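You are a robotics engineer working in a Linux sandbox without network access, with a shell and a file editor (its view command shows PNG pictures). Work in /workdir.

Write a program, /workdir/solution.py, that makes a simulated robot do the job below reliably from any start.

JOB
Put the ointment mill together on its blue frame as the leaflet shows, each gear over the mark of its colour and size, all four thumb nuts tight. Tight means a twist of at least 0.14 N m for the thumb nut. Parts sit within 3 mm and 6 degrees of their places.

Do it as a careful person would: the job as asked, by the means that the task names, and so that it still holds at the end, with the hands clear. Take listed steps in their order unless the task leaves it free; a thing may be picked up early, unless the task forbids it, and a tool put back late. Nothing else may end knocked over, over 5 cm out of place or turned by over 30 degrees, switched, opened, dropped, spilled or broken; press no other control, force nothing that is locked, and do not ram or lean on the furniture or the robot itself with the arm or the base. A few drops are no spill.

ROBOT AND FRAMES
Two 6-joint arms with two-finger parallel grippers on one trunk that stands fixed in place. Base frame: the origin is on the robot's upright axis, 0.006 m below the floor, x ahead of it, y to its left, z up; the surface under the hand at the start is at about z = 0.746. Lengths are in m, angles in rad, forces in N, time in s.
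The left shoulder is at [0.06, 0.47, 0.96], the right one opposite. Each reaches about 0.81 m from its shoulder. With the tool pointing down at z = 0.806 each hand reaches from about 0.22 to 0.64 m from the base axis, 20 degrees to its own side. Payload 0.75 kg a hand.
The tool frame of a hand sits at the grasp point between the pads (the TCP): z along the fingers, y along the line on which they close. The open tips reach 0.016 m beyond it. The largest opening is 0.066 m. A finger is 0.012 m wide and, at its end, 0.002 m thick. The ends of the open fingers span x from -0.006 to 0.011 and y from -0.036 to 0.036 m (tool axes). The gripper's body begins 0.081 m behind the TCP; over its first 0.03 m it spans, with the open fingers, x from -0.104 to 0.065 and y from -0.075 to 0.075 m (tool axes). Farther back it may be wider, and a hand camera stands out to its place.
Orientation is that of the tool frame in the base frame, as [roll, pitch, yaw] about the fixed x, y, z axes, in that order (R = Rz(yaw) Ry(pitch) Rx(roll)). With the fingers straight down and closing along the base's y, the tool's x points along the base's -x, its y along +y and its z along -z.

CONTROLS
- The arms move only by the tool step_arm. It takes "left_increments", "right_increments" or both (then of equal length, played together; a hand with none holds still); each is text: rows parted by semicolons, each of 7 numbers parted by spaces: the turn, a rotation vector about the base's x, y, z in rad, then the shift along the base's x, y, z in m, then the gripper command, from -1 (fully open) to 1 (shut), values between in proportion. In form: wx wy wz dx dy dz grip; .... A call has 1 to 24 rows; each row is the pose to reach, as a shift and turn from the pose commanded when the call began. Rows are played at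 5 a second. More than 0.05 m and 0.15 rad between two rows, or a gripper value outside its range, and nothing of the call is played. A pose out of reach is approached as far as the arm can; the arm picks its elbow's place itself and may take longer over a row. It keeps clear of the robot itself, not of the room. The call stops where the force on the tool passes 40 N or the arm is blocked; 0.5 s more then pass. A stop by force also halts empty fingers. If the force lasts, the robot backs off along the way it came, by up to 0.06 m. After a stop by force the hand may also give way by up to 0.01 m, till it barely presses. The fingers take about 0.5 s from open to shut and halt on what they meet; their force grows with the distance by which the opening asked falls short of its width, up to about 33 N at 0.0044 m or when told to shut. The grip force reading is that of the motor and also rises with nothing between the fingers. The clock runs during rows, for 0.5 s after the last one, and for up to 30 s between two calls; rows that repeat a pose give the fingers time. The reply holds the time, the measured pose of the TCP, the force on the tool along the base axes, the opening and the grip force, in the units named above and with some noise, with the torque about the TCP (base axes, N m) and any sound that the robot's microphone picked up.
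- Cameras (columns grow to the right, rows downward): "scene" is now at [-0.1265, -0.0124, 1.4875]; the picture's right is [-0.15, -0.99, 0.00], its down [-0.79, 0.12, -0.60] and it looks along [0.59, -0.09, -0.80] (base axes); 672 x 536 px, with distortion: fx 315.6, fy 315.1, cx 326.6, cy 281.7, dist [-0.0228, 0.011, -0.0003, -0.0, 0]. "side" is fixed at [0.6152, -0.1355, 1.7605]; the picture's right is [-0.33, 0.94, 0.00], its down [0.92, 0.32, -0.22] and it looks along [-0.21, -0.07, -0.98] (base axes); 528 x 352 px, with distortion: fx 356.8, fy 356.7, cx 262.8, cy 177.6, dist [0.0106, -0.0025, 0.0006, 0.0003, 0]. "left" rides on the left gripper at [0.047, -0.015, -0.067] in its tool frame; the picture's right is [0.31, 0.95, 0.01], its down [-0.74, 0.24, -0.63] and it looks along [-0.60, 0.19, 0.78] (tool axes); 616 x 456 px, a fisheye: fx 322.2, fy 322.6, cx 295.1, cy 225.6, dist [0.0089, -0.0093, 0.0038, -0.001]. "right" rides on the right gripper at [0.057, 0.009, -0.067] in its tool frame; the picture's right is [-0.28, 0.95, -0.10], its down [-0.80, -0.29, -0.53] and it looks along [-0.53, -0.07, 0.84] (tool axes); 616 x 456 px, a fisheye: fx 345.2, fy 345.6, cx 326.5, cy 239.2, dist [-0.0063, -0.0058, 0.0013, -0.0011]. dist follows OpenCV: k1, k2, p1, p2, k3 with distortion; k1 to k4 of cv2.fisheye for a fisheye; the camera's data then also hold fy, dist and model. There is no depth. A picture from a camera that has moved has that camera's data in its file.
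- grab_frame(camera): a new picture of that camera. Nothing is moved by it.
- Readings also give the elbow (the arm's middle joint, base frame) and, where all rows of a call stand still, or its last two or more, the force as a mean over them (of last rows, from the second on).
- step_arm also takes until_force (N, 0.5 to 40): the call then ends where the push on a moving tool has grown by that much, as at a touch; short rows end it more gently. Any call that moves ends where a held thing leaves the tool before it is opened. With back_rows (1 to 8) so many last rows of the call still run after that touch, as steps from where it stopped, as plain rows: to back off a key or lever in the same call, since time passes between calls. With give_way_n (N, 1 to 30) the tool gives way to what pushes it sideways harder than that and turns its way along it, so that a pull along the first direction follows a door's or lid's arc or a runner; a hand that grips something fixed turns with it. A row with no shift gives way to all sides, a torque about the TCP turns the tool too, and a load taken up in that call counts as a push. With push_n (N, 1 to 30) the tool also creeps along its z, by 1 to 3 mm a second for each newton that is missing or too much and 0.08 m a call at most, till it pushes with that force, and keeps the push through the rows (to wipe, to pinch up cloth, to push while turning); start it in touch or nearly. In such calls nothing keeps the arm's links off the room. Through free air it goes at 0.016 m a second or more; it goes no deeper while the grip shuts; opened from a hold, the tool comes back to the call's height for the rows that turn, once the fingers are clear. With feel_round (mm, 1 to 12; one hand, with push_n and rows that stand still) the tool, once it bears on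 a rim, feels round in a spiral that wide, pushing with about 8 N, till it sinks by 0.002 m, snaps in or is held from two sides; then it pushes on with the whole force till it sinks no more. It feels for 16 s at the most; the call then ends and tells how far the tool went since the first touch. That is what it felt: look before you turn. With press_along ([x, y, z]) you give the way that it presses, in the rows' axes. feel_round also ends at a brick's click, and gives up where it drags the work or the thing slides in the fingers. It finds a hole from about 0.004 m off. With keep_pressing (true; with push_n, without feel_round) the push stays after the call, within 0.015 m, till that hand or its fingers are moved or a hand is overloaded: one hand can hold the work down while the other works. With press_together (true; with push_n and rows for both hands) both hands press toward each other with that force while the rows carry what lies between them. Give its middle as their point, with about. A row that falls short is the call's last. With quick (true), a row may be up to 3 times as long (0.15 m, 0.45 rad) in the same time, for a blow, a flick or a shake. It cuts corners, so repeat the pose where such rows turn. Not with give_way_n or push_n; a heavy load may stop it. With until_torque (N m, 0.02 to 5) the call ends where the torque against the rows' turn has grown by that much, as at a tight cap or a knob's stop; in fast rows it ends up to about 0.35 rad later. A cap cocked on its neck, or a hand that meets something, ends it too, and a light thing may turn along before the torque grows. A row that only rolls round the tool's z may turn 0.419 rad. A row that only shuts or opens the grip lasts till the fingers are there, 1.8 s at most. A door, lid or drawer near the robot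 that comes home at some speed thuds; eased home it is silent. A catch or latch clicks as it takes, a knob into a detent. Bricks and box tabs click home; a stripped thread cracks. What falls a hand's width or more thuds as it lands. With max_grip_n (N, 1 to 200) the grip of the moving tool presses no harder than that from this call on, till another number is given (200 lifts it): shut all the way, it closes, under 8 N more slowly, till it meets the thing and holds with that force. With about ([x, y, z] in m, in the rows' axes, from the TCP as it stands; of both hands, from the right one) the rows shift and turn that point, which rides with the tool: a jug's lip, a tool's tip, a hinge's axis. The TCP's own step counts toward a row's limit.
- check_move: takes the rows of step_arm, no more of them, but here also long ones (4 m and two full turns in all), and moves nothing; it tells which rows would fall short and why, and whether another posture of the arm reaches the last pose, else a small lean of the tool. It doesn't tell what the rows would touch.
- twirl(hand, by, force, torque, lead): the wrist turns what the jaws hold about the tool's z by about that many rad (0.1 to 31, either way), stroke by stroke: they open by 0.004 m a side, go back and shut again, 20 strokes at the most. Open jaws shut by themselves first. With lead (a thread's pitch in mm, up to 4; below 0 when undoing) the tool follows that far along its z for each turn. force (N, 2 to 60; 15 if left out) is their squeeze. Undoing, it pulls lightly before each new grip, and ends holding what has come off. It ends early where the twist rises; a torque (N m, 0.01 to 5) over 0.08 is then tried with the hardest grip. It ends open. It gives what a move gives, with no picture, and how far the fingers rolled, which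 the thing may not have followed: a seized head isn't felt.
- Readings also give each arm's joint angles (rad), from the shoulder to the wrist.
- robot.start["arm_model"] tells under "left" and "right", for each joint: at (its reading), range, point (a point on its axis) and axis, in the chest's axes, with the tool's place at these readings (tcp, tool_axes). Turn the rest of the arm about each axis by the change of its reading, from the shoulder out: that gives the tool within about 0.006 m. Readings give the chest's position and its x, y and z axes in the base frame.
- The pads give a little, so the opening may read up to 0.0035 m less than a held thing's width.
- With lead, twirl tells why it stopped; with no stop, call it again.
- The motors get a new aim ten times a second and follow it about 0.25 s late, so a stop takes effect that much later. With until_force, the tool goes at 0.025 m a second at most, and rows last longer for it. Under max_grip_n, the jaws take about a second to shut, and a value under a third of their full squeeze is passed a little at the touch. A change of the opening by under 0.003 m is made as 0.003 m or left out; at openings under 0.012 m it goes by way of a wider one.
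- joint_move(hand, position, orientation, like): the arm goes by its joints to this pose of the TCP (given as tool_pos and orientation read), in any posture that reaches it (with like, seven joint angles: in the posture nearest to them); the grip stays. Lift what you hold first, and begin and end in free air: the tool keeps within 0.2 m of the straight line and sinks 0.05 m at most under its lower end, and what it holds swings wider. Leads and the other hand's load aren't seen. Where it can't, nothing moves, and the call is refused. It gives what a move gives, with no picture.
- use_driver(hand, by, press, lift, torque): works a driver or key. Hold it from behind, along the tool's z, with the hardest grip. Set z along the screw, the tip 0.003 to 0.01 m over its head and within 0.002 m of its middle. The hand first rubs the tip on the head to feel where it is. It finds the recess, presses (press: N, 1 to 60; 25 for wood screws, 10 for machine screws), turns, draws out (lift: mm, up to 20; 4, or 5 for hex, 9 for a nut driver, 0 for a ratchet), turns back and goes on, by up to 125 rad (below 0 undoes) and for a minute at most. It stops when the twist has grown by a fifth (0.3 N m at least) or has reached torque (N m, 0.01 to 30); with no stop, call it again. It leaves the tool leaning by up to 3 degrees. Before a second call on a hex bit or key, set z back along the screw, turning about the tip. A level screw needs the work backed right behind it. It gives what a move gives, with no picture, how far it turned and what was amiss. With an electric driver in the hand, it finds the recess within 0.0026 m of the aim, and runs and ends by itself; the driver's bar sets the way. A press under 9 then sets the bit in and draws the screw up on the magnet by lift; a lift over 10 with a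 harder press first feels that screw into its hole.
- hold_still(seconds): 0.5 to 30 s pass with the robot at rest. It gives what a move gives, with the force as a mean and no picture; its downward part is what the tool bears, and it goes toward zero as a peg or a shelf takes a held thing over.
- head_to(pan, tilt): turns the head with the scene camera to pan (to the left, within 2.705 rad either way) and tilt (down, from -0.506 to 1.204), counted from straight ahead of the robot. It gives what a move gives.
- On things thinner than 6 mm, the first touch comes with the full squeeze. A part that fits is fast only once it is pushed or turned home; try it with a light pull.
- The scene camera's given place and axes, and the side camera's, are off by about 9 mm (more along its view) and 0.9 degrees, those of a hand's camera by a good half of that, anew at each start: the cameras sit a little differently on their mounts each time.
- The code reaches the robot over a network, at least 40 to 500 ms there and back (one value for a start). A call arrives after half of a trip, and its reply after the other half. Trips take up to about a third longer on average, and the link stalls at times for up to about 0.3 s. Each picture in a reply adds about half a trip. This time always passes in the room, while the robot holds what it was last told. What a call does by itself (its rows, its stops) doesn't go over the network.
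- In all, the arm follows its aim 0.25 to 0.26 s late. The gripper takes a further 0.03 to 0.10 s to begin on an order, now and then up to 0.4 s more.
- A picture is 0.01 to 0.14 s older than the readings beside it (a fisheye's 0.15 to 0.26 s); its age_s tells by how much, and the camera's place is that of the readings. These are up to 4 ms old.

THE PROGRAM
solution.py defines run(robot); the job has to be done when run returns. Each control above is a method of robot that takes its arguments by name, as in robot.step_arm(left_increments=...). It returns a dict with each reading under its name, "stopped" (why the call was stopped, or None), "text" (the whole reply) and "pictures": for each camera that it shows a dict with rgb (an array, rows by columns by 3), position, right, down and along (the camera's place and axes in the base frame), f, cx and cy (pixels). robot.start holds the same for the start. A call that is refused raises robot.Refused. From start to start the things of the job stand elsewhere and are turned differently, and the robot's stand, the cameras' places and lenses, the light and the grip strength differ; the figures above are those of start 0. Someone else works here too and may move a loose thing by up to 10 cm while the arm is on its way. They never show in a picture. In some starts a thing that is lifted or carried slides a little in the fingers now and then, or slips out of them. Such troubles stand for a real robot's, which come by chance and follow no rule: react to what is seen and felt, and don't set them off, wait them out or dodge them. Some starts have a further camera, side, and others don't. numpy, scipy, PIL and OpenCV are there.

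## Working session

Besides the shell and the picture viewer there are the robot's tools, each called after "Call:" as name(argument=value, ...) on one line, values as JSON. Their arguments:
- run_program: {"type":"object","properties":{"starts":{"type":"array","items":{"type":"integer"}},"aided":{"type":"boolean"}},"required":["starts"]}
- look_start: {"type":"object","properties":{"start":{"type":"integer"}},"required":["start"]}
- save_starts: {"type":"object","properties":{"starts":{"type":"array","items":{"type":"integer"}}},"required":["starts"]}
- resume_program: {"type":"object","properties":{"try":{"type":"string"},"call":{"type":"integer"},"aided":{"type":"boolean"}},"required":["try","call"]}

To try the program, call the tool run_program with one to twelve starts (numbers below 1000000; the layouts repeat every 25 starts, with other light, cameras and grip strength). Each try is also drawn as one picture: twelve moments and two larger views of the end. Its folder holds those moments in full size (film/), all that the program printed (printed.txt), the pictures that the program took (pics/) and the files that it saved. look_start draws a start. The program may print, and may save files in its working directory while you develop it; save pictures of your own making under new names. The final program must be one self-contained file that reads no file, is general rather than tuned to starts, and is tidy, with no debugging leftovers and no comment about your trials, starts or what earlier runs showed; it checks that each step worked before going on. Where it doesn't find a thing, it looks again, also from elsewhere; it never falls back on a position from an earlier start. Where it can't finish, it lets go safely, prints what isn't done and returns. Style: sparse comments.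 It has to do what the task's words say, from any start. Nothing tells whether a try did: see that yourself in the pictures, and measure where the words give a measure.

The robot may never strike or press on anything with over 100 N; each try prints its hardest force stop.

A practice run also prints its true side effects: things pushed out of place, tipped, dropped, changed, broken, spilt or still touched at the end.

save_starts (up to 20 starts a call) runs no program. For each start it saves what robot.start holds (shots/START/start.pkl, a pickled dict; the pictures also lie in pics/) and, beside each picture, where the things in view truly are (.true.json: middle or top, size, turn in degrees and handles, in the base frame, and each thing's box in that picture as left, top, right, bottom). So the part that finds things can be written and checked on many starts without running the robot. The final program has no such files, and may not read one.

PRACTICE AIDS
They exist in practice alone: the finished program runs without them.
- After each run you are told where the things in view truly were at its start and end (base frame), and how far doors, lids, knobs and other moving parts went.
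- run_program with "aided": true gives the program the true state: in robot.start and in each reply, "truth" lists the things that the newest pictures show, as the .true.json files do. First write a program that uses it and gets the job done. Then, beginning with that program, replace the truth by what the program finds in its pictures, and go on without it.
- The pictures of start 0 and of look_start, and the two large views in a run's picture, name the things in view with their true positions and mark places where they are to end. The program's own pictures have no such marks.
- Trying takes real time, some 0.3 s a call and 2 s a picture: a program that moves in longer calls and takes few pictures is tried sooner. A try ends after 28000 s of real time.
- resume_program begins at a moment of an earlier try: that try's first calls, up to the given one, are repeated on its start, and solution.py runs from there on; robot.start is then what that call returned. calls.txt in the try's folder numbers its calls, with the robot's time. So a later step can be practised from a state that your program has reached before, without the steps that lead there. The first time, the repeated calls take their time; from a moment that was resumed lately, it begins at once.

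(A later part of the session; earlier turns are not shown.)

```bash
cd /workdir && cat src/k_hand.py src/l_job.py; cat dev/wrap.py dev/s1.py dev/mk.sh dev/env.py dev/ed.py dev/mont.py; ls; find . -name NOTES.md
```

```text
# ---------------------------------------------------------------- taking hold and letting go

class Lost(Trouble):
    """A part is not where it was thought to be."""

    def __init__(self, part):
        super().__init__(f"the {part.name} is not where it was")
        self.part = part


class Handler(Worker):
    """Picks, places and slides things."""

    def sight(self, arm, part, shift, turn):
        """Fits a part that lies before the hand."""
        self.world.doubt(part, shift, turn)
        twins = [part.T, part.T @ FLIP][:1 + (part.shape.folds == 2 > part.kind.turns)]
        if not self.world.track(part, [self.rig.look(arm)], 0.45, twins):
            raise Lost(part)
        if part.T[:3, 0] @ twins[0][:3, 0] < 0:
            raise Trouble(f"the {part.name} lies the other way round")

    def reach_for(self, part, carry):
        """Brings the open fingers to either side of the part."""
        arm, hold, opening = carry.arm, self.plan.hold(carry.grasp), self.plan.opening(carry.grasp)
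        out = way_out(part.T @ hold)
        arm.grip = min(WIDEST, opening + 0.02)
        self.travel(arm, shifted(part.T @ hold, out * 0.05))
        self.sight(arm, part, 4 * MM, 2 * DEG)
        arm.grip = opening
        arm.settle(arm.hand, shifted(part.T @ hold, out * 0.027), 1.2 * MM)
        self.sight(arm, part, 1.5 * MM, 1 * DEG)
        arm.settle(arm.hand, shifted(part.T @ hold, out * 0.022), 0.8 * MM)
        arm.settle(arm.hand, shifted(part.T @ hold, out * 0.008), 1.0 * MM, 2)
        arm.settle(arm.hand, part.T @ hold, 0.7 * MM, 4)
        if norm(gap(part.T @ hold, arm.hand.T)[:3]) > 4 * MM:
            self.back_off(arm)
            raise Trouble(f"the fingers don't get round the {part.name}")

    def grip(self, part, carry):
        self.reach_for(part, carry)
        carry.arm.set_grip(0.0)
        self.check_grip(part, carry)

    def check_grip(self, part, carry):
        if not -8 * MM < carry.arm.opening - carry.grasp.width * self.world.size < 5 * MM:
            raise Lost(part)

    def back_off(self, arm, distance=0.04):
        arm.glide(way_out(arm.hand.T) * distance + EZ * (SAG - (arm.aimed - arm.hand.T)[2, 3]), pace=0.01)

    def pick(self, part, carry):
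        arm = carry.arm
        self.grip(part, carry)
        hold = self.plan.hold(carry.grasp)
        off = gap(inv(hold) @ inv(part.T) @ arm.hand.T, np.eye(4)) * [1, 0, 1, 0, 1, 0]
        part.hang(arm.hand, arm.hand.T @ inv(hold @ nudged(np.eye(4), off)))
        arm.load, part.seat = part, None
        arm.glide(EZ * (0.03 + SAG), pace=0.008)
        self.check_grip(part, carry)
        if not self.follow_load(arm, [self.rig.look(arm)]):
            raise Lost(part)

    def watch(self, part, carry, eyes):
        self.check_grip(part, carry)
        views = [self.rig.look(arm) for arm in eyes]
        self.follow_mill(views)
        if not self.follow_load(carry.arm, views):
            raise Lost(part)

    def sink(self, arm, part, target, floor):
        """Lowers the part, kept over the target, till it is down to `floor` or rests; gives the height left."""
        lead, trail = gap(arm.aimed, arm.hand.T), []
        for _ in range(25):
            error = gap(target, part.T)
            trail.append((arm.aimed[2, 3], -error[2]))
            began = trail[0][1] + error[2] > 2 * MM
            pushed = next(aim for aim, height in trail if height + error[2] < 1.5 * MM) - trail[-1][0]
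            if -error[2] < floor or pushed > (6.5 * MM if began else 6.5 * MM + SAG):
                break
            wound = gap(arm.aimed, arm.hand.T) - lead
            shift = capped(wound[:2] + 0.6 * error[:2], 3.5 * MM) - wound[:2]
            turn = capped(wound[3:] + 0.4 * error[3:], 0.03) - wound[3:]
            if not arm.glide(np.r_[shift, -3.5 * MM], turn, part.T[:3, 3]):
                break
        return part.T[2, 3] - target[2, 3]

    def jiggle(self, arm, radius):
        start = arm.aimed
        arm.follow([arm.solve(nudged(start, radius * np.array([np.cos(a), np.sin(a), 0, 0, 0, 8 * np.sin(1.5 * a)])))
                    for a in np.arange(16) * np.pi / 4] + [arm.aim])

    def insert(self, part, carry, place, eyes):
        """Takes the held part from above its place down into it."""
        arm, entry = carry.arm, part.kind.entry * self.world.size
        floor = carry.drop + MM if carry.drop else -3 * MM
        for _ in range(4):
            arm.settle(part, shifted(place.T, EZ * (entry + 7 * MM)), 1.0 * MM)
            self.watch(part, carry, eyes)
            arm.settle(part, shifted(place.T, EZ * (entry + 3.5 * MM)), 0.45 * MM)
            height = self.sink(arm, part, place.T, floor)
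            for radius in (2.5 * MM, 4 * MM):
                if height > carry.drop + 2.5 * MM:
                    self.jiggle(arm, radius)
                    if part.T[2, 3] - place.T[2, 3] < height - 1.5 * MM:
                        height = self.sink(arm, part, place.T, floor)
            self.watch(part, carry, eyes)
            if self.misfit(part, shifted(place.T, EZ * min(carry.drop, max(height, 0)))) < 1:
                return
            arm.glide(EZ * (entry - height + 0.016 + SAG), pace=0.006)
        raise Trouble(f"the {part.name} doesn't go home")

    @staticmethod
    def misfit(part, target):
        """How far a part is from a pose, as a share of what may be allowed."""
        error = gap(part.T, target)
        error[5] = wrap(error[5] * part.kind.turns) / part.kind.turns * (part.kind.turns < 3)
        return max(norm(error[:3]) / (2.7 * MM), norm(error[3:]) / (4 * DEG))

    def release(self, part, carry, parent, T):
        arm, obstacles = carry.arm, self.world.solids(part)
        plays = [play for play in np.arange(3 * MM, carry.grasp.play, MM)
                 if self.plan.grip_space(arm, arm.hand.T, self.plan.opening(carry.grasp, play), obstacles) > MM]
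        arm.set_grip(self.plan.opening(carry.grasp, max(plays, default=3 * MM)))
        part.hang(parent, T)
        arm.load = None
        self.back_off(arm)

    def set_down(self, part, carry):
        """Puts the held part on the table."""
        arm = carry.arm
        self.travel(arm, shifted(carry.target, EZ * 0.02) @ inv(part.offset.value))
        self.check_grip(part, carry)
        arm.settle(part, shifted(carry.target, EZ * 6 * MM), 2 * MM, 3)
        self.sink(arm, part, carry.target, -MM)
        self.release(part, carry, self.world.table, flat_pose(*part.T[:2, 3], carry.target[2, 3], yaw_of(part.T)))
        self.sight(arm, part, 3 * MM, 2 * DEG)

    def fit_in(self, part, carry, seat):
        """Puts the held part into its place on the frame."""
        arm, frame = carry.arm, self.world.frame
        place = Node(frame, inv(frame.T) @ self.world.nearest_pose(part.kind, seat, carry.target))
        gate = place.T @ pose(part.kind.gate)
        self.travel(arm, gate @ inv(part.offset.value))
        self.check_grip(part, carry)
        eyes = self.station(arm.other, part, [gate, place.T])
        self.watch(part, carry, eyes)
        self.insert(part, carry, place, eyes)
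        self.release(part, carry, frame, place.T)
        self.world.doubt(part, 1.5 * MM, 1.5 * DEG)
        views = [self.rig.look(eye) for eye in eyes]
        self.follow_mill(views)
        if not self.world.track(part, views, 0.45):
            raise Lost(part)
        if self.misfit(part, place.T) > 1:
            raise Trouble(f"the {part.name} doesn't sit right")
        part.seat = seat

    def slide(self, body, handle, carry, track, bear):
        """Slides a body over the table by a hold on `handle`, with the aim raised by `bear`."""
        arm = carry.arm
        self.park(arm.other)
        self.grip(handle, carry)
        hold, height = inv(body.T) @ arm.hand.T, arm.hand.T[2, 3] + bear
        for T in track + track[-1:] * 5:
            error = gap(T @ hold, arm.hand.T)
            if T is track[-1] and norm(error[:2]) < 4 * MM and abs(error[5]) < 2 * DEG:
                break
            lead = gap(arm.aimed, arm.hand.T)
            shift = capped(lead[:2] + capped(error[:2], 0.035), 0.065) - lead[:2]
            turn = np.clip(lead[5] + error[5], -0.25, 0.25) - lead[5]
            arm.glide(np.r_[shift, height - arm.aimed[2, 3]], EZ * turn, pace=6 * MM)
        arm.relax()
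        T = arm.hand.T @ inv(hold)
        body.offset.value = body.offset.value @ inv(body.T) @ flat_pose(*T[:2, 3], body.T[2, 3], yaw_of(T))
        arm.set_grip(self.plan.opening(carry.grasp))
        self.back_off(arm)


# ---------------------------------------------------------------- the job

class Assembly(Handler):
    """The steps of the leaflet."""

    def persist(self, step, *arguments, tries=4):
        for left in reversed(range(tries)):
            try:
                return step(*arguments)
            except Trouble as trouble:
                self.recover(trouble)
                if not left:
                    raise

    def recover(self, trouble):
        for arm in self.arms:
            if arm.load:
                raise trouble
            if arm.grip == 0:
                arm.set_grip(min(WIDEST, arm.opening + 0.012))
                self.back_off(arm)
        if isinstance(trouble, Lost):
            self.world.forget(trouble.part)
            self.search_table(trouble.part.T[:2, 3])

    def put_aside(self, part, keep_out):
        carry = self.plan.ferry(part, keep_out)
        self.pick(part, carry)
        self.set_down(part, carry)

    def bring_frame(self):
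        """Slides the frame into easy reach, after clearing its way."""
        frame = self.world.frame
        track, blockers = self.plan.frame_track()
        for part in blockers:
            self.put_aside(part, [frame.solid(T) for T in track])
        carry = self.plan.best_carry(frame, frame.T, track[-1:])
        if not carry:
            raise Trouble("the frame is out of reach")
        self.slide(frame, frame, carry, track, SAG + 3 * MM)
        self.world.doubt(frame, 5 * MM, 3 * DEG)
        views = []
        for arm in (carry.arm, carry.arm.other):
            for T in self.plan.tour(arm, frame.T[:3, 3] + EZ * 0.04, 2):
                views.append(self.follow_mill([self.look_from(arm, T)]))
        if not any(views):
            raise Lost(frame)

    def install(self, kind, seat):
        options = [(self.plan.best_carry(part, part.T, [self.world.seat_pose(seat)]), part) for part in self.world.loose(kind)]
        options = [option for option in options if option[0]]
        if not options:
            raise Trouble(f"no {kind.name} is in reach")
        carry, part = min(options, key=lambda option: option[0].cost)
        self.pick(part, carry)
        self.fit_in(part, carry, seat)



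# ======== development wrapper: logging, overlays, checkpoints
import pickle, time, os, re, io, traceback, functools
np.set_printoptions(precision=1, suppress=True, linewidth=220)
_G = globals()
class D:
    n = 0; t = 0.0; depth = 0; truth = {}; job = None; out = None; pending = []; live = False; shares = []
def _names():
    N = {k: v for k, v in _G.items() if isinstance(v, (Shape, Kind)) or (isinstance(v, type) and v.__module__ == Shape.__module__)}
    N.update({k + '.shape': v.shape for k, v in list(N.items()) if isinstance(v, Kind)}); N.update({'F%d' % k: v for k, v in FINGERS.items()})
    return N
def dump(obj, f):
    ids = {id(v): k for k, v in _names().items()}
    class P(pickle.Pickler):
        def persistent_id(s, o): return 'robot' if isinstance(o, Proxy) else ids.get(id(o))
    with open(f, 'wb') as h: P(h).dump(obj)
def undump(f, robot=None):
    N = _names(); N['robot'] = robot
    class U(pickle.Unpickler):
        def persistent_load(s, k): return N[k]
    return U(open(f, 'rb')).load()
_vi = View.__init__
def _vinit(s, picture, camera, blockers=()):
    _vi(s, picture, camera, blockers); s.meta = {k: v for k, v in picture.items() if k != 'rgb'}
    if D.live: D.pending.append(s)
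def _vset(s, d):
    _vi(s, dict(d['meta'], rgb=cv2.imread(d['meta']['file'])[:, :, ::-1]), Node(None, d['T'])); s.__dict__.update(d)
def _vcopy(s):
    v = object.__new__(View); v.__dict__.update(s.__dict__); return v
View.__init__ = _vinit; View.__setstate__ = _vset; View.__copy__ = _vcopy
View.__getstate__ = lambda s: {k: getattr(s, k) for k in ('meta', 'camera', 'blockers', 'T')}
def L(*a):
    line_ = '%4d %5.0f ' % (D.n, D.t) + ' ' * D.depth + ' '.join(('%.2f' % x if isinstance(x, float) else str(x)) for x in a)
    if D.out: D.out.write(line_ + '\n'); D.out.flush()
    else: print(line_)
class Proxy:
    def __init__(s, r): s.r = r; s.start = r.start; s.Refused = r.Refused
    def __getattr__(s, name):
        def f(**kw):
            D.n += 1; rep = getattr(s.r, name)(**kw); D.t = rep.get('time_s', D.t)
            if rep.get('stopped') or name in ('twirl',): L('!!', name, rep.get('stopped'), rep['text'][:300].split('time_s')[0].replace('\n', ' '))
            if name == 'grab_frame':
                p = rep['pictures'][kw['camera']]; p['file'] = os.path.abspath('raw/%04d_%s.png' % (D.n, kw['camera']))
                cv2.imwrite(p['file'], np.ascontiguousarray(p['rgb'][:, :, ::-1])); D.truth = rep.get('truth', [])
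            else:
                D.calls.write('%d %s %s\n' % (D.n, name, ' '.join('%s %s F%s o%.1f' % (h[0], np.array(rep[h + '_tool_pos']) * 1e3, np.array(rep[h + '_wrist_force']), rep[h + '_opening'] * 1e3) for h in HANDS if h + '_increments' in kw or kw.get('hand') == h) + ' '.join(' d%s' % (np.array(v.split(';')[-1].split(), float) * 1e3) for k, v in kw.items() if 'incr' in k))); D.calls.flush()
            return rep
        return f
def draw(v, bodies, sc=1.5):
    v.refresh(); al = list(bodies) + v.blockers
    im = cv2.resize(v.rgb[:, :, ::-1], None, fx=sc, fy=sc, interpolation=cv2.INTER_CUBIC); im = (255 * (im / 255.) ** 0.75).astype(np.uint8)
    for b in list(bodies) + v.blockers[:2]:
        col = (0, 255, 0) if any(a.load is b for a in D.job.arms) else (255, 0, 255)
        for p in v.project(v.edges(b.solid(), [o.solid() for o in al if o is not b])[0]):
            cv2.circle(im, tuple(np.rint(((p + .5) * sc - .5) * 8).astype(int).tolist()), 6, col, -1, cv2.LINE_AA, 3)
    return im[::-1, ::-1].copy() if v.fisheye else im
def flush():
    for v in D.pending:
        if D.job.world.frame: cv2.imwrite(v.meta['file'].replace('raw/', 'ov/').replace('.png', '.jpg'), draw(v, D.job.world.bodies))
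    D.pending = []
def told(x):
    if isinstance(x, Carry): return '<%s c%.1f lean%.0f drop%.0f>' % (x.arm.name, x.cost, np.arccos(-x.grasp.R[2, 2]) / DEG, x.drop * 1e3)
    if isinstance(x, (Arm, Body, Kind)): return x.name
    if isinstance(x, np.ndarray) and x.shape == (4, 4): return '%s@%.0f' % (x[:3, 3] * 1e3, yaw_of(x) / DEG)
    if isinstance(x, (float, np.floating)): return '%.4f' % x
    if isinstance(x, (bool, np.bool_, int, str, Exception)) or x is None: return str(x)
    if isinstance(x, (list, tuple)) and len(x) < 5: return '(' + ','.join(told(y) for y in x) + ')'
    return '.'
def trace(cls, name, enter=True, after=None, save=False, ov=False):
    if not hasattr(cls, name): return
    f = getattr(cls, name)
    def g(s, *a, **k):
        if enter: L(name, *[told(x) for x in a])
        if save and D.live: dump((D.job, a, k), 'st/%04d_%s.pkl' % (D.n, name))
        ctx = after(s, *a, **k) if after else None
        if ctx: next(ctx)
        D.depth += 1; t = time.process_time()
        try: r = f(s, *a, **k)
        except Trouble as e:
            if not hasattr(e, 'told'): L('TROUBLE', name, e); e.told = 1
            raise
        finally:
            D.depth -= 1
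            if ov and D.live: flush()
        if ctx: L('=' + name, *ctx.send(r))
        if time.process_time() - t > 6 and cls in (Planner, World): L('slow', name, time.process_time() - t)
        return r
    setattr(cls, name, g)
def mmdeg(e): return np.r_[e[:3] * 1e3, e[3:] / DEG]
def true_of(part):
    C = [o for o in D.truth if o['name'].endswith(part.name)]
    if not C: return ''
    m = part.solid().middle; o = min(C, key=lambda o: norm(m - o['centre'])); return 'vs truth %s yaw %.0f/%.0f tilt %.0f/%s' % ((m - o['centre']) * 1e3, yaw_of(part.T) / DEG, o['yaw'], tilt_of(part.T) / DEG, o['tilt'])
def a_settle(s, rider, target, *a, **k):
    n = D.n; r = yield; yield r, D.n - n, mmdeg(gap(rider.T, target)), 'lead', (s.aimed - s.hand.T)[:3, 3] * 1e3
def a_track(s, part, views, *a, **k):
    T = inv(views[0].camera.T) @ part.T; D.shares = []; r = yield; C = views[0].camera.T
    yield part.name, float(r), D.shares, 'moved', mmdeg(gap(part.T, C @ T)), true_of(part)
def a_mill(s, views, *a, **k):
    F = s.world.frame; T = [inv(v.camera.T) @ F.T @ pose((0, .03, .08)) for v in views]; D.shares = []; r = yield
    yield r, D.shares, *[mmdeg(gap(F.T @ pose((0, .03, .08)), v.camera.T @ t)) for v, t in zip(views, T)], true_of(F)
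def a_sink(s, arm, part, target, *a, **k):
    n = D.n; r = yield; yield D.n - n, mmdeg(gap(part.T, target)), 'lead', (arm.aimed - arm.hand.T)[:3, 3] * 1e3, 'F', arm.force
def a_ret(s, *a, **k):
    r = yield; yield [told(x) for x in a[:1]] + [told(r)]
def a_travel(s, arm, goal):
    r = yield; yield arm.name, told(goal), mmdeg(gap(arm.hand.T, goal))
def a_grip(s, opening):
    r = yield; yield s.name, opening * 1e3, s.opening * 1e3
def a_find(s, kind, *a, **k):
    r = yield; yield [kind.name] + [true_of(p) or told(p.T) for p in r]
_fit, _ps = fit, paint_share
def fit(*a, **k):
    r = _fit(*a, **k); D.shares.append('%.2f/%d' % r); return r
def paint_share(*a, **k):
    r = _ps(*a, **k); D.shares.append('p%.2f' % r); return r
_mf = Handler.misfit
def _misfit(part, target):
    r = _mf(part, target); L('misfit', part.name, float(r), mmdeg(gap(inv(target) @ part.T, np.eye(4)))); return r
Handler.misfit = staticmethod(_misfit)
trace(Arm, 'settle', False, a_settle); trace(Arm, 'set_grip', False, a_grip); trace(World, 'track', False, a_track, save=True); trace(World, 'find', False, a_find, save=True)
trace(Worker, 'follow_mill', False, a_mill, save=True); trace(Worker, 'travel', False, a_travel); trace(Handler, 'sink', False, a_sink)
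trace(Worker, 'calibrate', save=True); trace(Worker, 'follow_load', False, ov=True)
for n_ in ('best_carry', 'ferry', 'vantage', 'frame_track'): trace(Planner, n_, False, a_ret, save=True)
for n_ in 'survey search_table reach_for pick insert jiggle release set_down fit_in slide put_aside bring_frame install recover tighten shift_cradle relocate inspect'.split(): trace(Assembly, n_, ov=True)
trace(Assembly, 'sight', False, ov=True)
def checkpoint(job, tag):
    job.rig.call('hold_still', seconds=0.5); dump(job, 'ck_%04d_%s.pkl' % (D.n, tag)); L('CHECKPOINT', tag)
_run = _G.get('run')
def run(robot):
    for d in ('raw', 'ov', 'st'): os.makedirs(d, exist_ok=True)
    D.out, D.calls, D.live = open('log.txt', 'w'), open('moves.txt', 'w'), True; D.truth = robot.start.get('truth', [])
    D.start = int(re.findall(r'start(\d+)', os.getcwd())[-1]); t0 = time.time()
    try: scenario(Proxy(robot))
    except Exception: s = traceback.format_exc(); L(s); print(s[-500:])
    try: flush(); dump(D.job, 'end.pkl')
    except Exception: pass
    print('calls', D.n, 'wall', round(time.time() - t0), 'cpu', round(time.process_time()))
def scenario(robot):
    D.job = job = Assembly(robot)
    job.survey(); checkpoint(job, 'survey')
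    job.persist(job.bring_frame); checkpoint(job, 'frame')
    for i, (kind, seat) in enumerate(STEPS[:9]):
        job.persist(job.install, kind, seat, tries=2); checkpoint(job, 'step%d' % i)
#!/bin/sh
cd /workdir; cat src/*.py dev/wrap.py dev/$1.py > solution.py; python3 -m pyflakes solution.py 2>/dev/null | head; python3 -m py_compile solution.py
import os; os.environ['OMP_NUM_THREADS']=os.environ['OPENBLAS_NUM_THREADS']='1'
exec(open('/workdir/dev/off.py').read()); exec(compile(open('/workdir/dev/wrap.py').read(),'/workdir/dev/wrap.py','exec'))
def ld(pat):
    r=undump(sorted(glob.glob('/workdir/runs/'+pat))[0]); D.job=r[0] if isinstance(r,tuple) else r; return r
def sub(f,a,b):
    f='/workdir/src/'+f if '/' not in f else f
    s=open(f).read(); assert s.count(a)==1,(f,a,s.count(a)); open(f,'w').write(s.replace(a,b))
def redef(f,name,new):
    """replace a function or method by name"""
    import ast
    f='/workdir/src/'+f; s=open(f).read(); N=[n for n in ast.walk(ast.parse(s)) if isinstance(n,ast.FunctionDef) and n.name==name]; assert len(N)==1,(f,name,len(N))
    n=N[0]; L=s.split('\n'); a=min([n.lineno]+[d.lineno for d in n.decorator_list])-1
    L[a:n.end_lineno+(not new)]=new.strip('\n').split('\n') if new else []; open(f,'w').write('\n'.join(L))
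import sys,pickle,glob,cv2,numpy as np
def load(f):
    if f.endswith('.pkl'): return pickle.load(open(f,'rb'))['rgb'][:,:,::-1].copy()
    return cv2.imread(f)
def mont(ims,out,cols=2,scale=1.0,rot=False,labels=None):
    L=[]
    for i,im in enumerate(ims):
        lab=labels[i] if labels else (im.split('/')[-1] if isinstance(im,str) else str(i))
        if isinstance(im,str): im=load(im)
        if rot: im=im[::-1,::-1]
        im=cv2.resize(im,None,fx=scale,fy=scale,interpolation=cv2.INTER_CUBIC if scale>=1 else cv2.INTER_AREA)
        cv2.putText(im,lab,(3,14),0,0.5,(0,255,255),1); L.append(im)
    h=max(i.shape[0] for i in L);w=max(i.shape[1] for i in L);rows=-(-len(L)//cols)
    W=np.zeros((rows*h,cols*w,3),np.uint8)
    for i,im in enumerate(L): W[(i//cols)*h:(i//cols)*h+im.shape[0],(i%cols)*w:(i%cols)*w+im.shape[1]]=im
    cv2.imwrite(out,W)
if __name__=='__main__':
    a=sys.argv; mont(a[4:],'/workdir/tmp/m.png',int(a[1]),float(a[2]),a[3]=='r')
__pycache__
dev
old
pics
runs
shots
solution.py
src
start0
tmp
./dev/NOTES.md
```

```bash
cd /workdir; cat dev/fake.py dev/off.py dev/plot.py dev/lay.py; ls runs; cat tmp/a.txt | head -80
```

```text
# offline dry run of the planning with true poses and an ideal robot (no pictures)
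exec(open('/workdir/dev/env.py').read())
KN={'mill frame':FRAME,'drive roller':DRIVE,'feed roller':FEED,'outlet roller':OUTLET,'clamp bar':BAR,'gear guard':GUARD,'hopper':HOPPER,'outlet chute':CHUTE,'catch pot':POT,'thumb nut':NUT}
class Fake:
    class Refused(Exception): pass
    def __init__(s,n): s.start=pickle.load(open(f'/workdir/shots/{n}/start.pkl','rb')); s.r=dict(s.start,stopped=None,text='')
    def step_arm(s,**k):
        D.n+=1
        for h in HANDS:
            if h+'_increments' in k:
                R=np.array([r.split() for r in k[h+'_increments'].split(';')],float); r=R[-1]; D.t+=.2*len(R)+.7
                d=np.diff(np.vstack([np.zeros(7),R]),axis=0); assert norm(d[:,3:6]).max()<.05 and len(R)<=24 and abs(r[6])<=1
                s.r[h+'_tool_pos']=s.r[h+'_tool_pos']+r[3:6]; s.r[h+'_orientation']=(Rotation.from_rotvec(r[:3])*Rotation.from_euler('xyz',s.r[h+'_orientation'])).as_euler('xyz')
                s.r[h+'_opening']=.033*(1-r[6]) if r[6]<1 else s.r[h+'_opening']-.01*(getattr(s,'g',0)<1); s.g=r[6]
        return s.r
    def hold_still(s,**k): return s.r
    head_to=hold_still
def fake(n,dx=0,dy=0):
    robot=Fake(n); D.job=job=Assembly(robot); w=job.world; T=things(n); f=[o for o in T if o['name']=='mill frame'][0]; D.n=D.t=0
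    w.scale.value=np.array([sum(f['size'])/.576*.994]); w.table.offset.value=pose((.45,0,f['foot_top_z'][0]))
    for o in T:
        if o['name'] in KN:
            k=KN[o['name']]; P=shifted(truthT(o,w.size),(dx,dy,0))
            if k not in ROLLERS: P[2,3]=w.height
            if k is FRAME: w.frame=Part(k,w,P)
            else: w.parts.append(Part(k,w,P))
    pic=robot.start['pictures']; w.bound(View(pic['scene'],Node(None,shifted(camera_pose(pic['scene']),(dx,dy,0)))))
    for a in job.arms: a.view=View(pic[a.name],Node(a.hand,a.mount))
    job.rig.look=lambda a:a.view; job.sight=lambda *a:None; job.follow_mill=job.follow_load=lambda *a:True; job.check_grip=lambda *a:None; w.track=lambda *a:1
    def sink(arm,part,target,floor): arm.glide((target-part.T)[:3,3]+EZ*max(floor,0)); return max(floor,0)
    job.sink=sink
    for a in job.arms: job.park(a)
    return job
if __name__=='__main__':
    for n in eval(sys.argv[1]):
        if len(sys.argv)<3: D.out=open('/workdir/tmp/fake%d.txt'%n,'w')
        t=time.time(); job=fake(n); bad=[]
        try:
            print(n,[len(job.plan.tour(a,job.world.frame.T[:3,3]+EZ*.04,6)) for a in job.arms],end=' '); tr,bl=job.plan.frame_track(); print(told(tr[-1]),[b.name for b in bl],end=' ')
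            job.bring_frame()
            for k,seat in STEPS:
                try: job.install(k,seat)
                except Trouble as e:
                    bad.append(str(e)); p=job.world.loose(k)[0]; p.hang(job.world.frame,job.world.seat_pose(seat)); p.seat=seat
                    for a in job.arms: a.load=None
        except Trouble as e: bad.append(str(e))
        print(bad,'sim',round(D.t),'cpu',round(time.time()-t),flush=True)
import sys,pickle,glob,time,os
for f in sorted(glob.glob('/workdir/src/*.py')): exec(compile(open(f).read(),f,'exec'))
sys.path.insert(0,'/workdir/dev'); from mont import mont; from lay import things
np.set_printoptions(precision=2,suppress=True,linewidth=200)
def overlay(v,bodies,sc=1,focus=None,pad=15,size=None,others=(),flip=True):
    v.refresh(); al=list(dict.fromkeys(list(bodies)+list(others)+v.blockers))
    P=[v.project(v.edges(b.solid(),[o.solid() for o in al if o is not b])[0]) for b in bodies]+[np.zeros((0,2))]
    x0,y0,x1,y1=0,0,*v.size
    if focus is not None:
        q=v.project(focus.solid().world(focus.shape.corners)); x0,y0=np.clip(q.min(0)-pad,0,v.size-20).astype(int); x1,y1=np.clip(q.max(0)+pad,20,v.size).astype(int)
    if size: sc=min(size[0]/(x1-x0),size[1]/(y1-y0))
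    im=cv2.resize(v.rgb[y0:y1,x0:x1,::-1],None,fx=sc,fy=sc,interpolation=cv2.INTER_CUBIC)
    im=(255*(im/255.)**0.8).astype(np.uint8)
    for p in np.vstack(P): cv2.circle(im,tuple(np.rint(((p-[x0,y0]+.5)*sc-.5)*8).astype(int).tolist()),9 if sc>1.3 else 4,(255,0,255),-1,cv2.LINE_AA,3)
    return im[::-1,::-1].copy() if flip and v.fisheye else im
def unpack(p):
    p=dict(p); p['rgb']=cv2.imdecode(p['rgb'],1); return p
SH={'mill frame':frame_shape(),'drive roller':roller_shape(12.9,22.7),'feed roller':roller_shape(24.2,0),'outlet roller':roller_shape(0,14.2),'clamp bar':bar_shape(),'gear guard':guard_shape(),'hopper':hopper_shape(),'outlet chute':chute_shape(),'catch pot':pot_shape(),'thumb nut':nut_shape()}
def truthT(o,S):
    sh=SH[o['name']]; m=sh.middle.copy()
    if 'roller' in o['name']: m=np.array({'d':(0,0,4),'f':(-7.5,0,3.5),'o':(7.5,0,6)}[o['name'][0]])*MM
    return flat_pose(*o['centre'],o['yaw']*DEG)@pose(-m*S)
import numpy as np,cv2
COL=[(200,80,0),(0,0,220),(0,150,0),(150,0,150),(0,140,200),(80,80,80)]
def panel(series,title='',w=600,h=170,marks=()):
    im=np.full((h,w,3),255,np.uint8); lo=min(np.min(s) for s in series); hi=max(np.max(s) for s in series)+1e-9
    Y=lambda v:(h-8-(np.asarray(v)-lo)/(hi-lo)*(h-24))
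    if lo<0<hi: cv2.line(im,(0,int(Y(0))),(w,int(Y(0))),(200,200,200))
    n=max(len(s) for s in series)
    for m in marks: cv2.line(im,(int(m*w/n),0),(int(m*w/n),h),(200,200,200))
    for s,c in zip(series,COL): cv2.polylines(im,[np.c_[np.arange(len(s))*w/n,Y(s)].astype(np.int32)],False,c,1,cv2.LINE_AA)
    cv2.putText(im,'%s [%.1f..%.1f]'%(title,lo,hi),(3,12),0,.42,(0,0,0)); cv2.rectangle(im,(0,0),(w-1,h-1),(0,0,0)); return im
import json,glob,numpy as np,cv2
def things(i):
    T={}
    for f in glob.glob(f'/workdir/shots/{i}/pics/*.true.json'):
        for o in json.load(open(f))['things']: T[(o['name'],tuple(o['centre']))]=o
    return list(T.values())
S=350
def px(x,y): return int((0.45-y)*S),int((0.9-x)*S)
def draw(i):
    im=np.full((int(0.75*S),int(1.08*S),3),255,np.uint8)
    for y in (.47,-.47): cv2.circle(im,px(.06,y),int(.58*S),(150,150,150),1)
    for o in things(i):
        a=np.radians(o['yaw']);R=np.array([[np.cos(a),-np.sin(a)],[np.sin(a),np.cos(a)]])
        P=np.array([[1,1],[1,-1],[-1,-1],[-1,1]])*np.array(o['size'][:2])/2@R.T+o['centre'][:2]
        col={'mill frame':(200,80,0),'gear guard':(0,170,220),'thumb nut':(0,0,0),'catch pot':(200,0,200),'outlet chute':(0,0,255),'hopper':(0,150,0),'clamp bar':(90,90,90),'drive roller':(200,0,0),'feed roller':(0,0,255),'outlet roller':(0,180,0)}.get(o['name'],(170,170,120))
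        cv2.polylines(im,[np.array([px(*p) for p in P])],True,col,1)
        cv2.line(im,px(*o['centre'][:2]),px(*(o['centre'][:2]+R[:,0]*0.02)),col,1)
    cv2.putText(im,str(i),(3,14),0,0.5,(0,0,0),1); cv2.rectangle(im,(0,0),im.shape[1::-1],(0,0,0))
    return im
if __name__=='__main__':
    L=[draw(i) for i in range(25)]
    cv2.imwrite('/workdir/tmp/m.png',np.vstack([np.hstack(L[5*k:5*k+5]) for k in range(5)]))
    names={}
    for i in range(25):
        T=things(i); s=[o for o in T if o['name']=='mill frame'][0]['size']; s=(s[0]+s[1]+s[2])/(0.195+0.228+0.128)
        for o in T: names.setdefault(o['name'],[]).append(list(np.array(o['size'])/s)+[o['tilt'],s,o['yaw']])
    for n,v in names.items():
        v=np.array(v); print(n,len(v),(v[:,:3].mean(0)*1000).round(2),v[:,3].max(),v[:,4].min().round(3),v[:,4].max().round(3), sorted(v[:,5].astype(int).tolist()) if n in('clamp bar','gear guard','hopper','outlet chute','drive roller','feed roller','outlet roller') else '')
003_start2
004_start0
005_start0
006_start0
007_start1
007_start13
007_start16
007_start2
007_start3
007_start7
007_start8
007_start9
008_start0
008_start1
008_start2
010_start12
010_start21
010_start22
010_start5
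1 [6, 6] [310. -70. 737.]@-90 ['pot', 'thumb nut'] ['no drive roller is in reach'] sim 473 cpu 25
2 [6, 6] [310. -30. 733.]@-90 ['chute'] ['no drive roller is in reach'] sim 447 cpu 39
3 [6, 6] [310. -30. 735.]@-90 ['pot'] ['no drive roller is in reach'] sim 443 cpu 25
4 [6, 6] [310. -30. 737.]@-90 ['chute', 'pot'] [] sim 515 cpu 30
5 [6, 6] [310. -30. 749.]@-90 ['pot'] [] sim 483 cpu 63
6 [6, 6] [310. -70. 740.]@-90 ['chute', 'pot'] ['no drive roller is in reach'] sim 458 cpu 80
7 [6, 6] [310. -50. 748.]@-90 ['pot'] [] sim 470 cpu 49
8 [6, 6] [310. -30. 744.]@-90 [] [] sim 464 cpu 28
9 [6, 6] [310. -70. 740.]@-90 ['pot', 'thumb nut', 'thumb nut', 'thumb nut'] [] sim 535 cpu 35
10 [6, 6] [310. -90. 748.]@-90 ['pot', 'thumb nut', 'thumb nut'] [] sim 516 cpu 30
11 [6, 6] [310. -30. 730.]@-90 ['pot'] ['no drive roller is in reach'] sim 449 cpu 26
12 [6, 6] [310. -90. 749.]@-90 ['pot'] [] sim 473 cpu 27
13 [6, 6] [310. -70. 743.]@-90 [] ['no drive roller is in reach'] sim 418 cpu 24
14 [6, 6] [310. -10. 743.]@-90 ['pot'] [] sim 471 cpu 30
15 [6, 6] [310. -90. 740.]@-90 ['chute'] [] sim 474 cpu 28
16 [6, 6] [310. -90. 740.]@-90 [] ['no drive roller is in reach'] sim 408 cpu 22
```

View /workdir/start0/pics/000_scene.png

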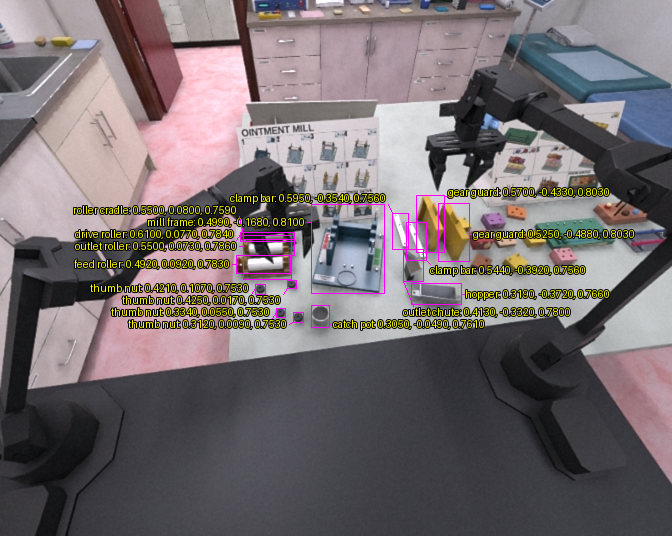

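```bash
cd /workdir && grep -n "sink\|set_down\|=settle" runs/010_start22/log.txt | head -24; n=$(grep "=sink" runs/010_start22/log.txt | head -1 | awk '{print $1}'); awk -v n=$n '$1>n-32 && $1<=n+3' runs/010_start22/moves.txt
```

```text
62:  62   130    =settle True 1 [ 0.2 -1.  -0.6 -0.1 -0.  -0.2] lead [ 2.1  0.6 -2.8]
64:  65   132    =settle True 1 [ 0.5 -0.2  1.7  0.1 -0.1 -0.1] lead [ 1.4  0.6 -3.8]
65:  67   134    =settle False 2 [-1.  -1.4 -2.  -0.   0.1 -0.2] lead [ 2.9  2.7 -1.6]
66:  71   137    =settle False 4 [ 0.9  1.  -1.  -0.1 -0.2 -0. ] lead [ 1.2  2.7 -0.1]
1 step_arm l [ 333.1  447.2 1079. ] F[ 8.6 -1.5  3.7] o65.9 d[  -15.6   -10.      5.7   -11.5   365.3   100.9 -1000. ]
2 step_arm r [ 331.6 -450.  1075.7] F[8.4 0.6 4.2] o65.9 d[   10.6   -10.     -3.6   -23.5  -227.4    -4.3 -1000. ]
3 head_to 
```

```bash
cd /workdir && for r in 12 21 5; do grep "=sink" runs/010_start$r/log.txt; for n in $(grep "=sink" runs/010_start$r/log.txt | head -2 | awk '{print $1}'); do awk -v n=$n '$1>n-11 && $1<=n+1' runs/010_start$r/moves.txt; echo; done; done
```

```text
  87   172    =sink 4 [ 0.9 -2.6  0.3 -0.6 -0.5 -0.1] lead [  1.4  -0.5 -16.4] F [-7.4  7.7 21.7]
 115   210    =sink 4 [ 1.7 -1.7  0.4 -0.6 -0.4 -0.1] lead [-5.   0.8 -0.3] F [-2.7  1.8 23.2]
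77 step_arm l [419.4  51.3 792.1] F[ 2.1 -3.3 -7. ] o23.3 d[   0.4   -0.4    1.6    0.1    0.1   43.9 1000. ]
78 hold_still 
80 step_arm l [335.3 167.4 808.4] F[0.5 0.  3.9] o23.3 d[ -17.8   24.7   -6.4  -87.5  122.1   -7.6 1000. ]
81 step_arm l [336.5 168.9 772.8] F[-0.5  1.5  4.4] o23.3 d[   8.2   -7.6    0.8    1.5   -0.4  -35.8 1000. ]
82 step_arm l [337.8 168.9 770.7] F[-2.7  2.4  3.5] o23.3 d[   2.6  -10.5    2.5    0.6   -1.6   -0.2 1000. ]
83 step_arm l [336.4 167.2 770.6] F[-1.4  3.1  2.8] o23.3 d[  -0.8   -2.3   -5.1   -0.6   -1.7    0.  1000. ]
84 step_arm l [336.9 167.  768.2] F[-1.4  1.8  3.4] o23.3 d[  -1.7    0.4    0.6    0.4   -0.3   -3.5 1000. ]
85 step_arm l [337.  165.5 766.7] F[-2.5  3.2  8.6] o23.3 d[  -0.7    1.7    0.6    0.1   -0.2   -3.5 1000. ]
86 step_arm l [337.6 164.4 766.6] F[-2.5  2.7 16.3] o23.2 d[   1.8    1.6    0.9    0.     0.8   -3.5 1000. ]
87 step_arm l [337.8 164.3 766.4] F[-7.4  7.7 21.7] o23.2 d[   3.9    3.5    0.9   -0.1    0.3   -3.5 1000. ]
88 step_arm l [335.1 162.1 764.9] F[-8.7  7.5 18.6] o37.9 d[   0.     0.     0.     0.     0.     0.  -145.6]

105 step_arm l [346.6   5.8 780.5] F[-5.5  8.9  4. ] o46.8 d[   0.    0.    0.    0.    0.    0. 1000.]
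106 step_arm l [343.6  11.4 804.3] F[ 1.4 -2.4 -6.7] o46.8 d[   0.4   -0.5    1.7    0.1    0.1   43.9 1000. ]
107 hold_still 
109 step_arm l [277.4 184.9 823.6] F[0.  0.3 4.1] o46.8 d[  -4.7   25.5   -1.9  -67.9  180.9   -4.9 1000. ]
110 step_arm l [281.1 185.9 806. ] F[-0.8  0.5  4. ] o46.8 d[  13.8  -10.    -0.9    2.6   -0.4  -16.  1000. ]
111 step_arm l [281.1 184.5 786.8] F[ 0.  -0.4  3.6] o46.8 d[  -2.4    0.9   -1.2   -1.    -1.3  -19.8 1000. ]
112 step_arm l [280.9 184.5 783.3] F[ 2.1 -1.   4.3] o46.8 d[   0.    -1.4   -0.7   -0.8   -0.1   -3.5 1000. ]
113 step_arm l [280.5 183.9 780.2] F[0.5 0.  7.6] o46.8 d[   0.9   -0.6   -1.6   -0.7   -0.1   -3.5 1000. ]
114 step_arm l [281.  183.4 780.1] F[-0.4  1.2 17.1] o46.8 d[   1.6   -0.1   -2.4   -0.4    0.2   -3.5 1000. ]
115 step_arm l [281.2 182.9 780.2] F[-2.7  1.8 23.2] o46.8 d[   2.4    1.5   -2.8   -0.8    0.6   -3.5 1000. ]
116 step_arm l [279.1 184.8 772.8] F[ 1.2 -1.4  5.2] o62.8 d[   0.    0.    0.    0.    0.    0. -900.]

  89   166    =sink 3 [ 0.4 -0.4  0.3  0.5 -0.2 -0.2] lead [  0.9   0.3 -11.6] F [-1.4 -3.1 18.9]
 125   208    =sink 3 [ 0.9 -0.5  0.6 -0.1 -0.1 -0. ] lead [ -1.6  -1.9 -12.1] F [-2.3  5.4 19.6]
79 step_arm r [273.2 -63.9 806.7] F[-4.1 -5.8 -2.2] o16.0 d[  2.   -4.1  -2.6   1.5   1.4   7.3 513. ]
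80 step_arm r [273.6 -63.5 806.9] F[ 0.6 -1.  -0.4] o1.1 d[   0.    0.    0.    0.    0.    0. 1000.]
81 step_arm r [272.9 -64.6 841.8] F[-0.3  0.9 -7.3] o1.1 d[  -0.6   -0.9   -1.9    0.2    0.1   43.9 1000. ]
82 hold_still 
84 step_arm r [ 251.4 -255.7  840.5] F[ 7.9  5.7 -4.6] o1.1 d[  -1.8  -10.3    5.8  -24.4 -199.3  -11.5 1000. ]
85 step_arm r [ 254.2 -256.9  822.8] F[1.  2.6 3.9] o1.1 d[  11.1   -1.     3.8    1.6   -1.4  -26.2 1000. ]
86 step_arm r [ 253.3 -258.2  813.6] F[2.1 0.9 4.3] o1.1 d[  -5.7   10.1   -2.9   -0.8   -0.6   -8.8 1000. ]
87 step_arm r [ 253.3 -258.3  809.2] F[2.4 1.1 3.9] o1.1 d[  -1.2    1.2    0.6   -0.     0.4   -3.4 1000. ]
88 step_arm r [ 253.3 -258.7  808. ] F[1.7 0.7 4.5] o1.1 d[  -1.2    1.2    0.7   -0.1    0.4   -3.4 1000. ]
89 step_arm r [ 253.4 -258.4  807.8] F[-1.4 -3.1 18.9] o1.1 d[  -1.1    1.3    0.7   -0.1    0.7   -3.4 1000. ]
90 step_arm r [ 253.3 -258.4  807.9] F[1.  1.2 0.2] o15.2 d[  0.    0.    0.    0.    0.    0.  543.3]

115 step_arm l [319.6  60.7 776. ] F[-0.7  2.1  1.2] o63.1 d[  -6.2   -4.7    0.9    0.4   -1.1   -0.1 -911. ]
116 step_arm l [319.9  60.3 776. ] F[-0.3  1.6  1.7] o63.1 d[  -0.4   -0.5    0.3   -0.7    0.2   -0.5 -911. ]
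117 step_arm l [320.7  59.1 776.1] F[ 4.9 -5.   1.9] o45.6 d[   0.    0.    0.    0.    0.    0. 1000.]
118 step_arm l [317.3  62.8 806.3] F[-0.2  0.5 -7.9] o45.6 d[  -3.8    4.6   -9.4   -1.2   -0.2   44.1 1000. ]
119 hold_still 
121 step_arm l [238.7 157.5 815.9] F[ 2.3 -2.3  4.9] o45.6 d[ -30.8  -33.5 -669.3  -82.2  102.8  -11.8 1000. ]
122 step_arm l [241.8 159.1 778.8] F[ 0.6 -1.2  4.5] o45.6 d[  14.4  -17.5    7.2    2.     0.6  -35.5 1000. ]
123 step_arm l [241.5 159.2 775.2] F[ 1.1 -1.1  3. ] o45.6 d[   0.8   -5.     0.2   -0.4   -0.7   -3.6 1000. ]
124 step_arm l [241.4 158.6 774.4] F[-1.7  2.9  9.4] o45.6 d[  -0.9   -3.2   -0.8   -0.2   -0.7   -3.5 1000. ]
125 step_arm l [241.7 157.7 774.3] F[-2.3  5.4 19.6] o45.6 d[   0.5   -2.2   -1.1   -0.1   -0.3   -3.5 1000. ]
126 step_arm l [241.2 157.4 769.2] F[ 2.1 -1.1  3.4] o61.6 d[   0.     0.     0.     0.     0.     0.  -880.7]

  86   163    =sink 4 [-0.3 -0.6  0.4 -0.4 -0.   0.4] lead [  0.6  -1.3 -14.7] F [-6.1  9.8 26.8]
76 step_arm l [347.9  71.3 778.3] F[-6.8  7.1 -0.5] o62.1 d[  -1.7   -2.6   -0.1    1.    -0.3    6.5 -885.4]
77 step_arm l [348.2  71.5 778.3] F[ 1.3 -2.2  1.6] o44.5 d[   0.    0.    0.    0.    0.    0. 1000.]
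78 step_arm l [345.6  75.2 811.5] F[ 0.1 -0.3 -6.3] o44.5 d[   0.4   -0.4    1.1    0.1    0.1   43.9 1000. ]
79 hold_still 
81 step_arm l [258.  160.9 818.6] F[ 1.6 -2.1  4.1] o44.5 d[   7.5   31.8   -2.9  -96.1   91.5  -13.7 1000. ]
82 step_arm l [255.6 158.8 784.7] F[ 1.3 -1.7  4.5] o44.5 d[   5.5   -3.6    1.5   -1.2   -1.6  -34.3 1000. ]
83 step_arm l [256.  159.5 780.5] F[ 0.7 -0.9  4.2] o44.5 d[   3.2   -2.1    1.3    0.5    0.1   -3.5 1000. ]
84 step_arm l [255.7 159.1 778.2] F[-2.1  2.5  9. ] o44.5 d[   0.7   -1.4   -2.6    0.2   -0.4   -3.5 1000. ]
85 step_arm l [255.9 158.7 778. ] F[-5.1  6.2 18.8] o44.5 d[   1.3   -0.9   -3.9    0.4   -0.1   -3.5 1000. ]
86 step_arm l [256.1 158.4 778.2] F[-6.1  9.8 26.8] o44.5 d[   1.7   -0.1   -4.6    0.3    0.1   -3.5 1000. ]
87 step_arm l [254.9 160.1 768.8] F[0.2 2.3 3.7] o61.4 d[   0.     0.     0.     0.     0.     0.  -855.1]
```

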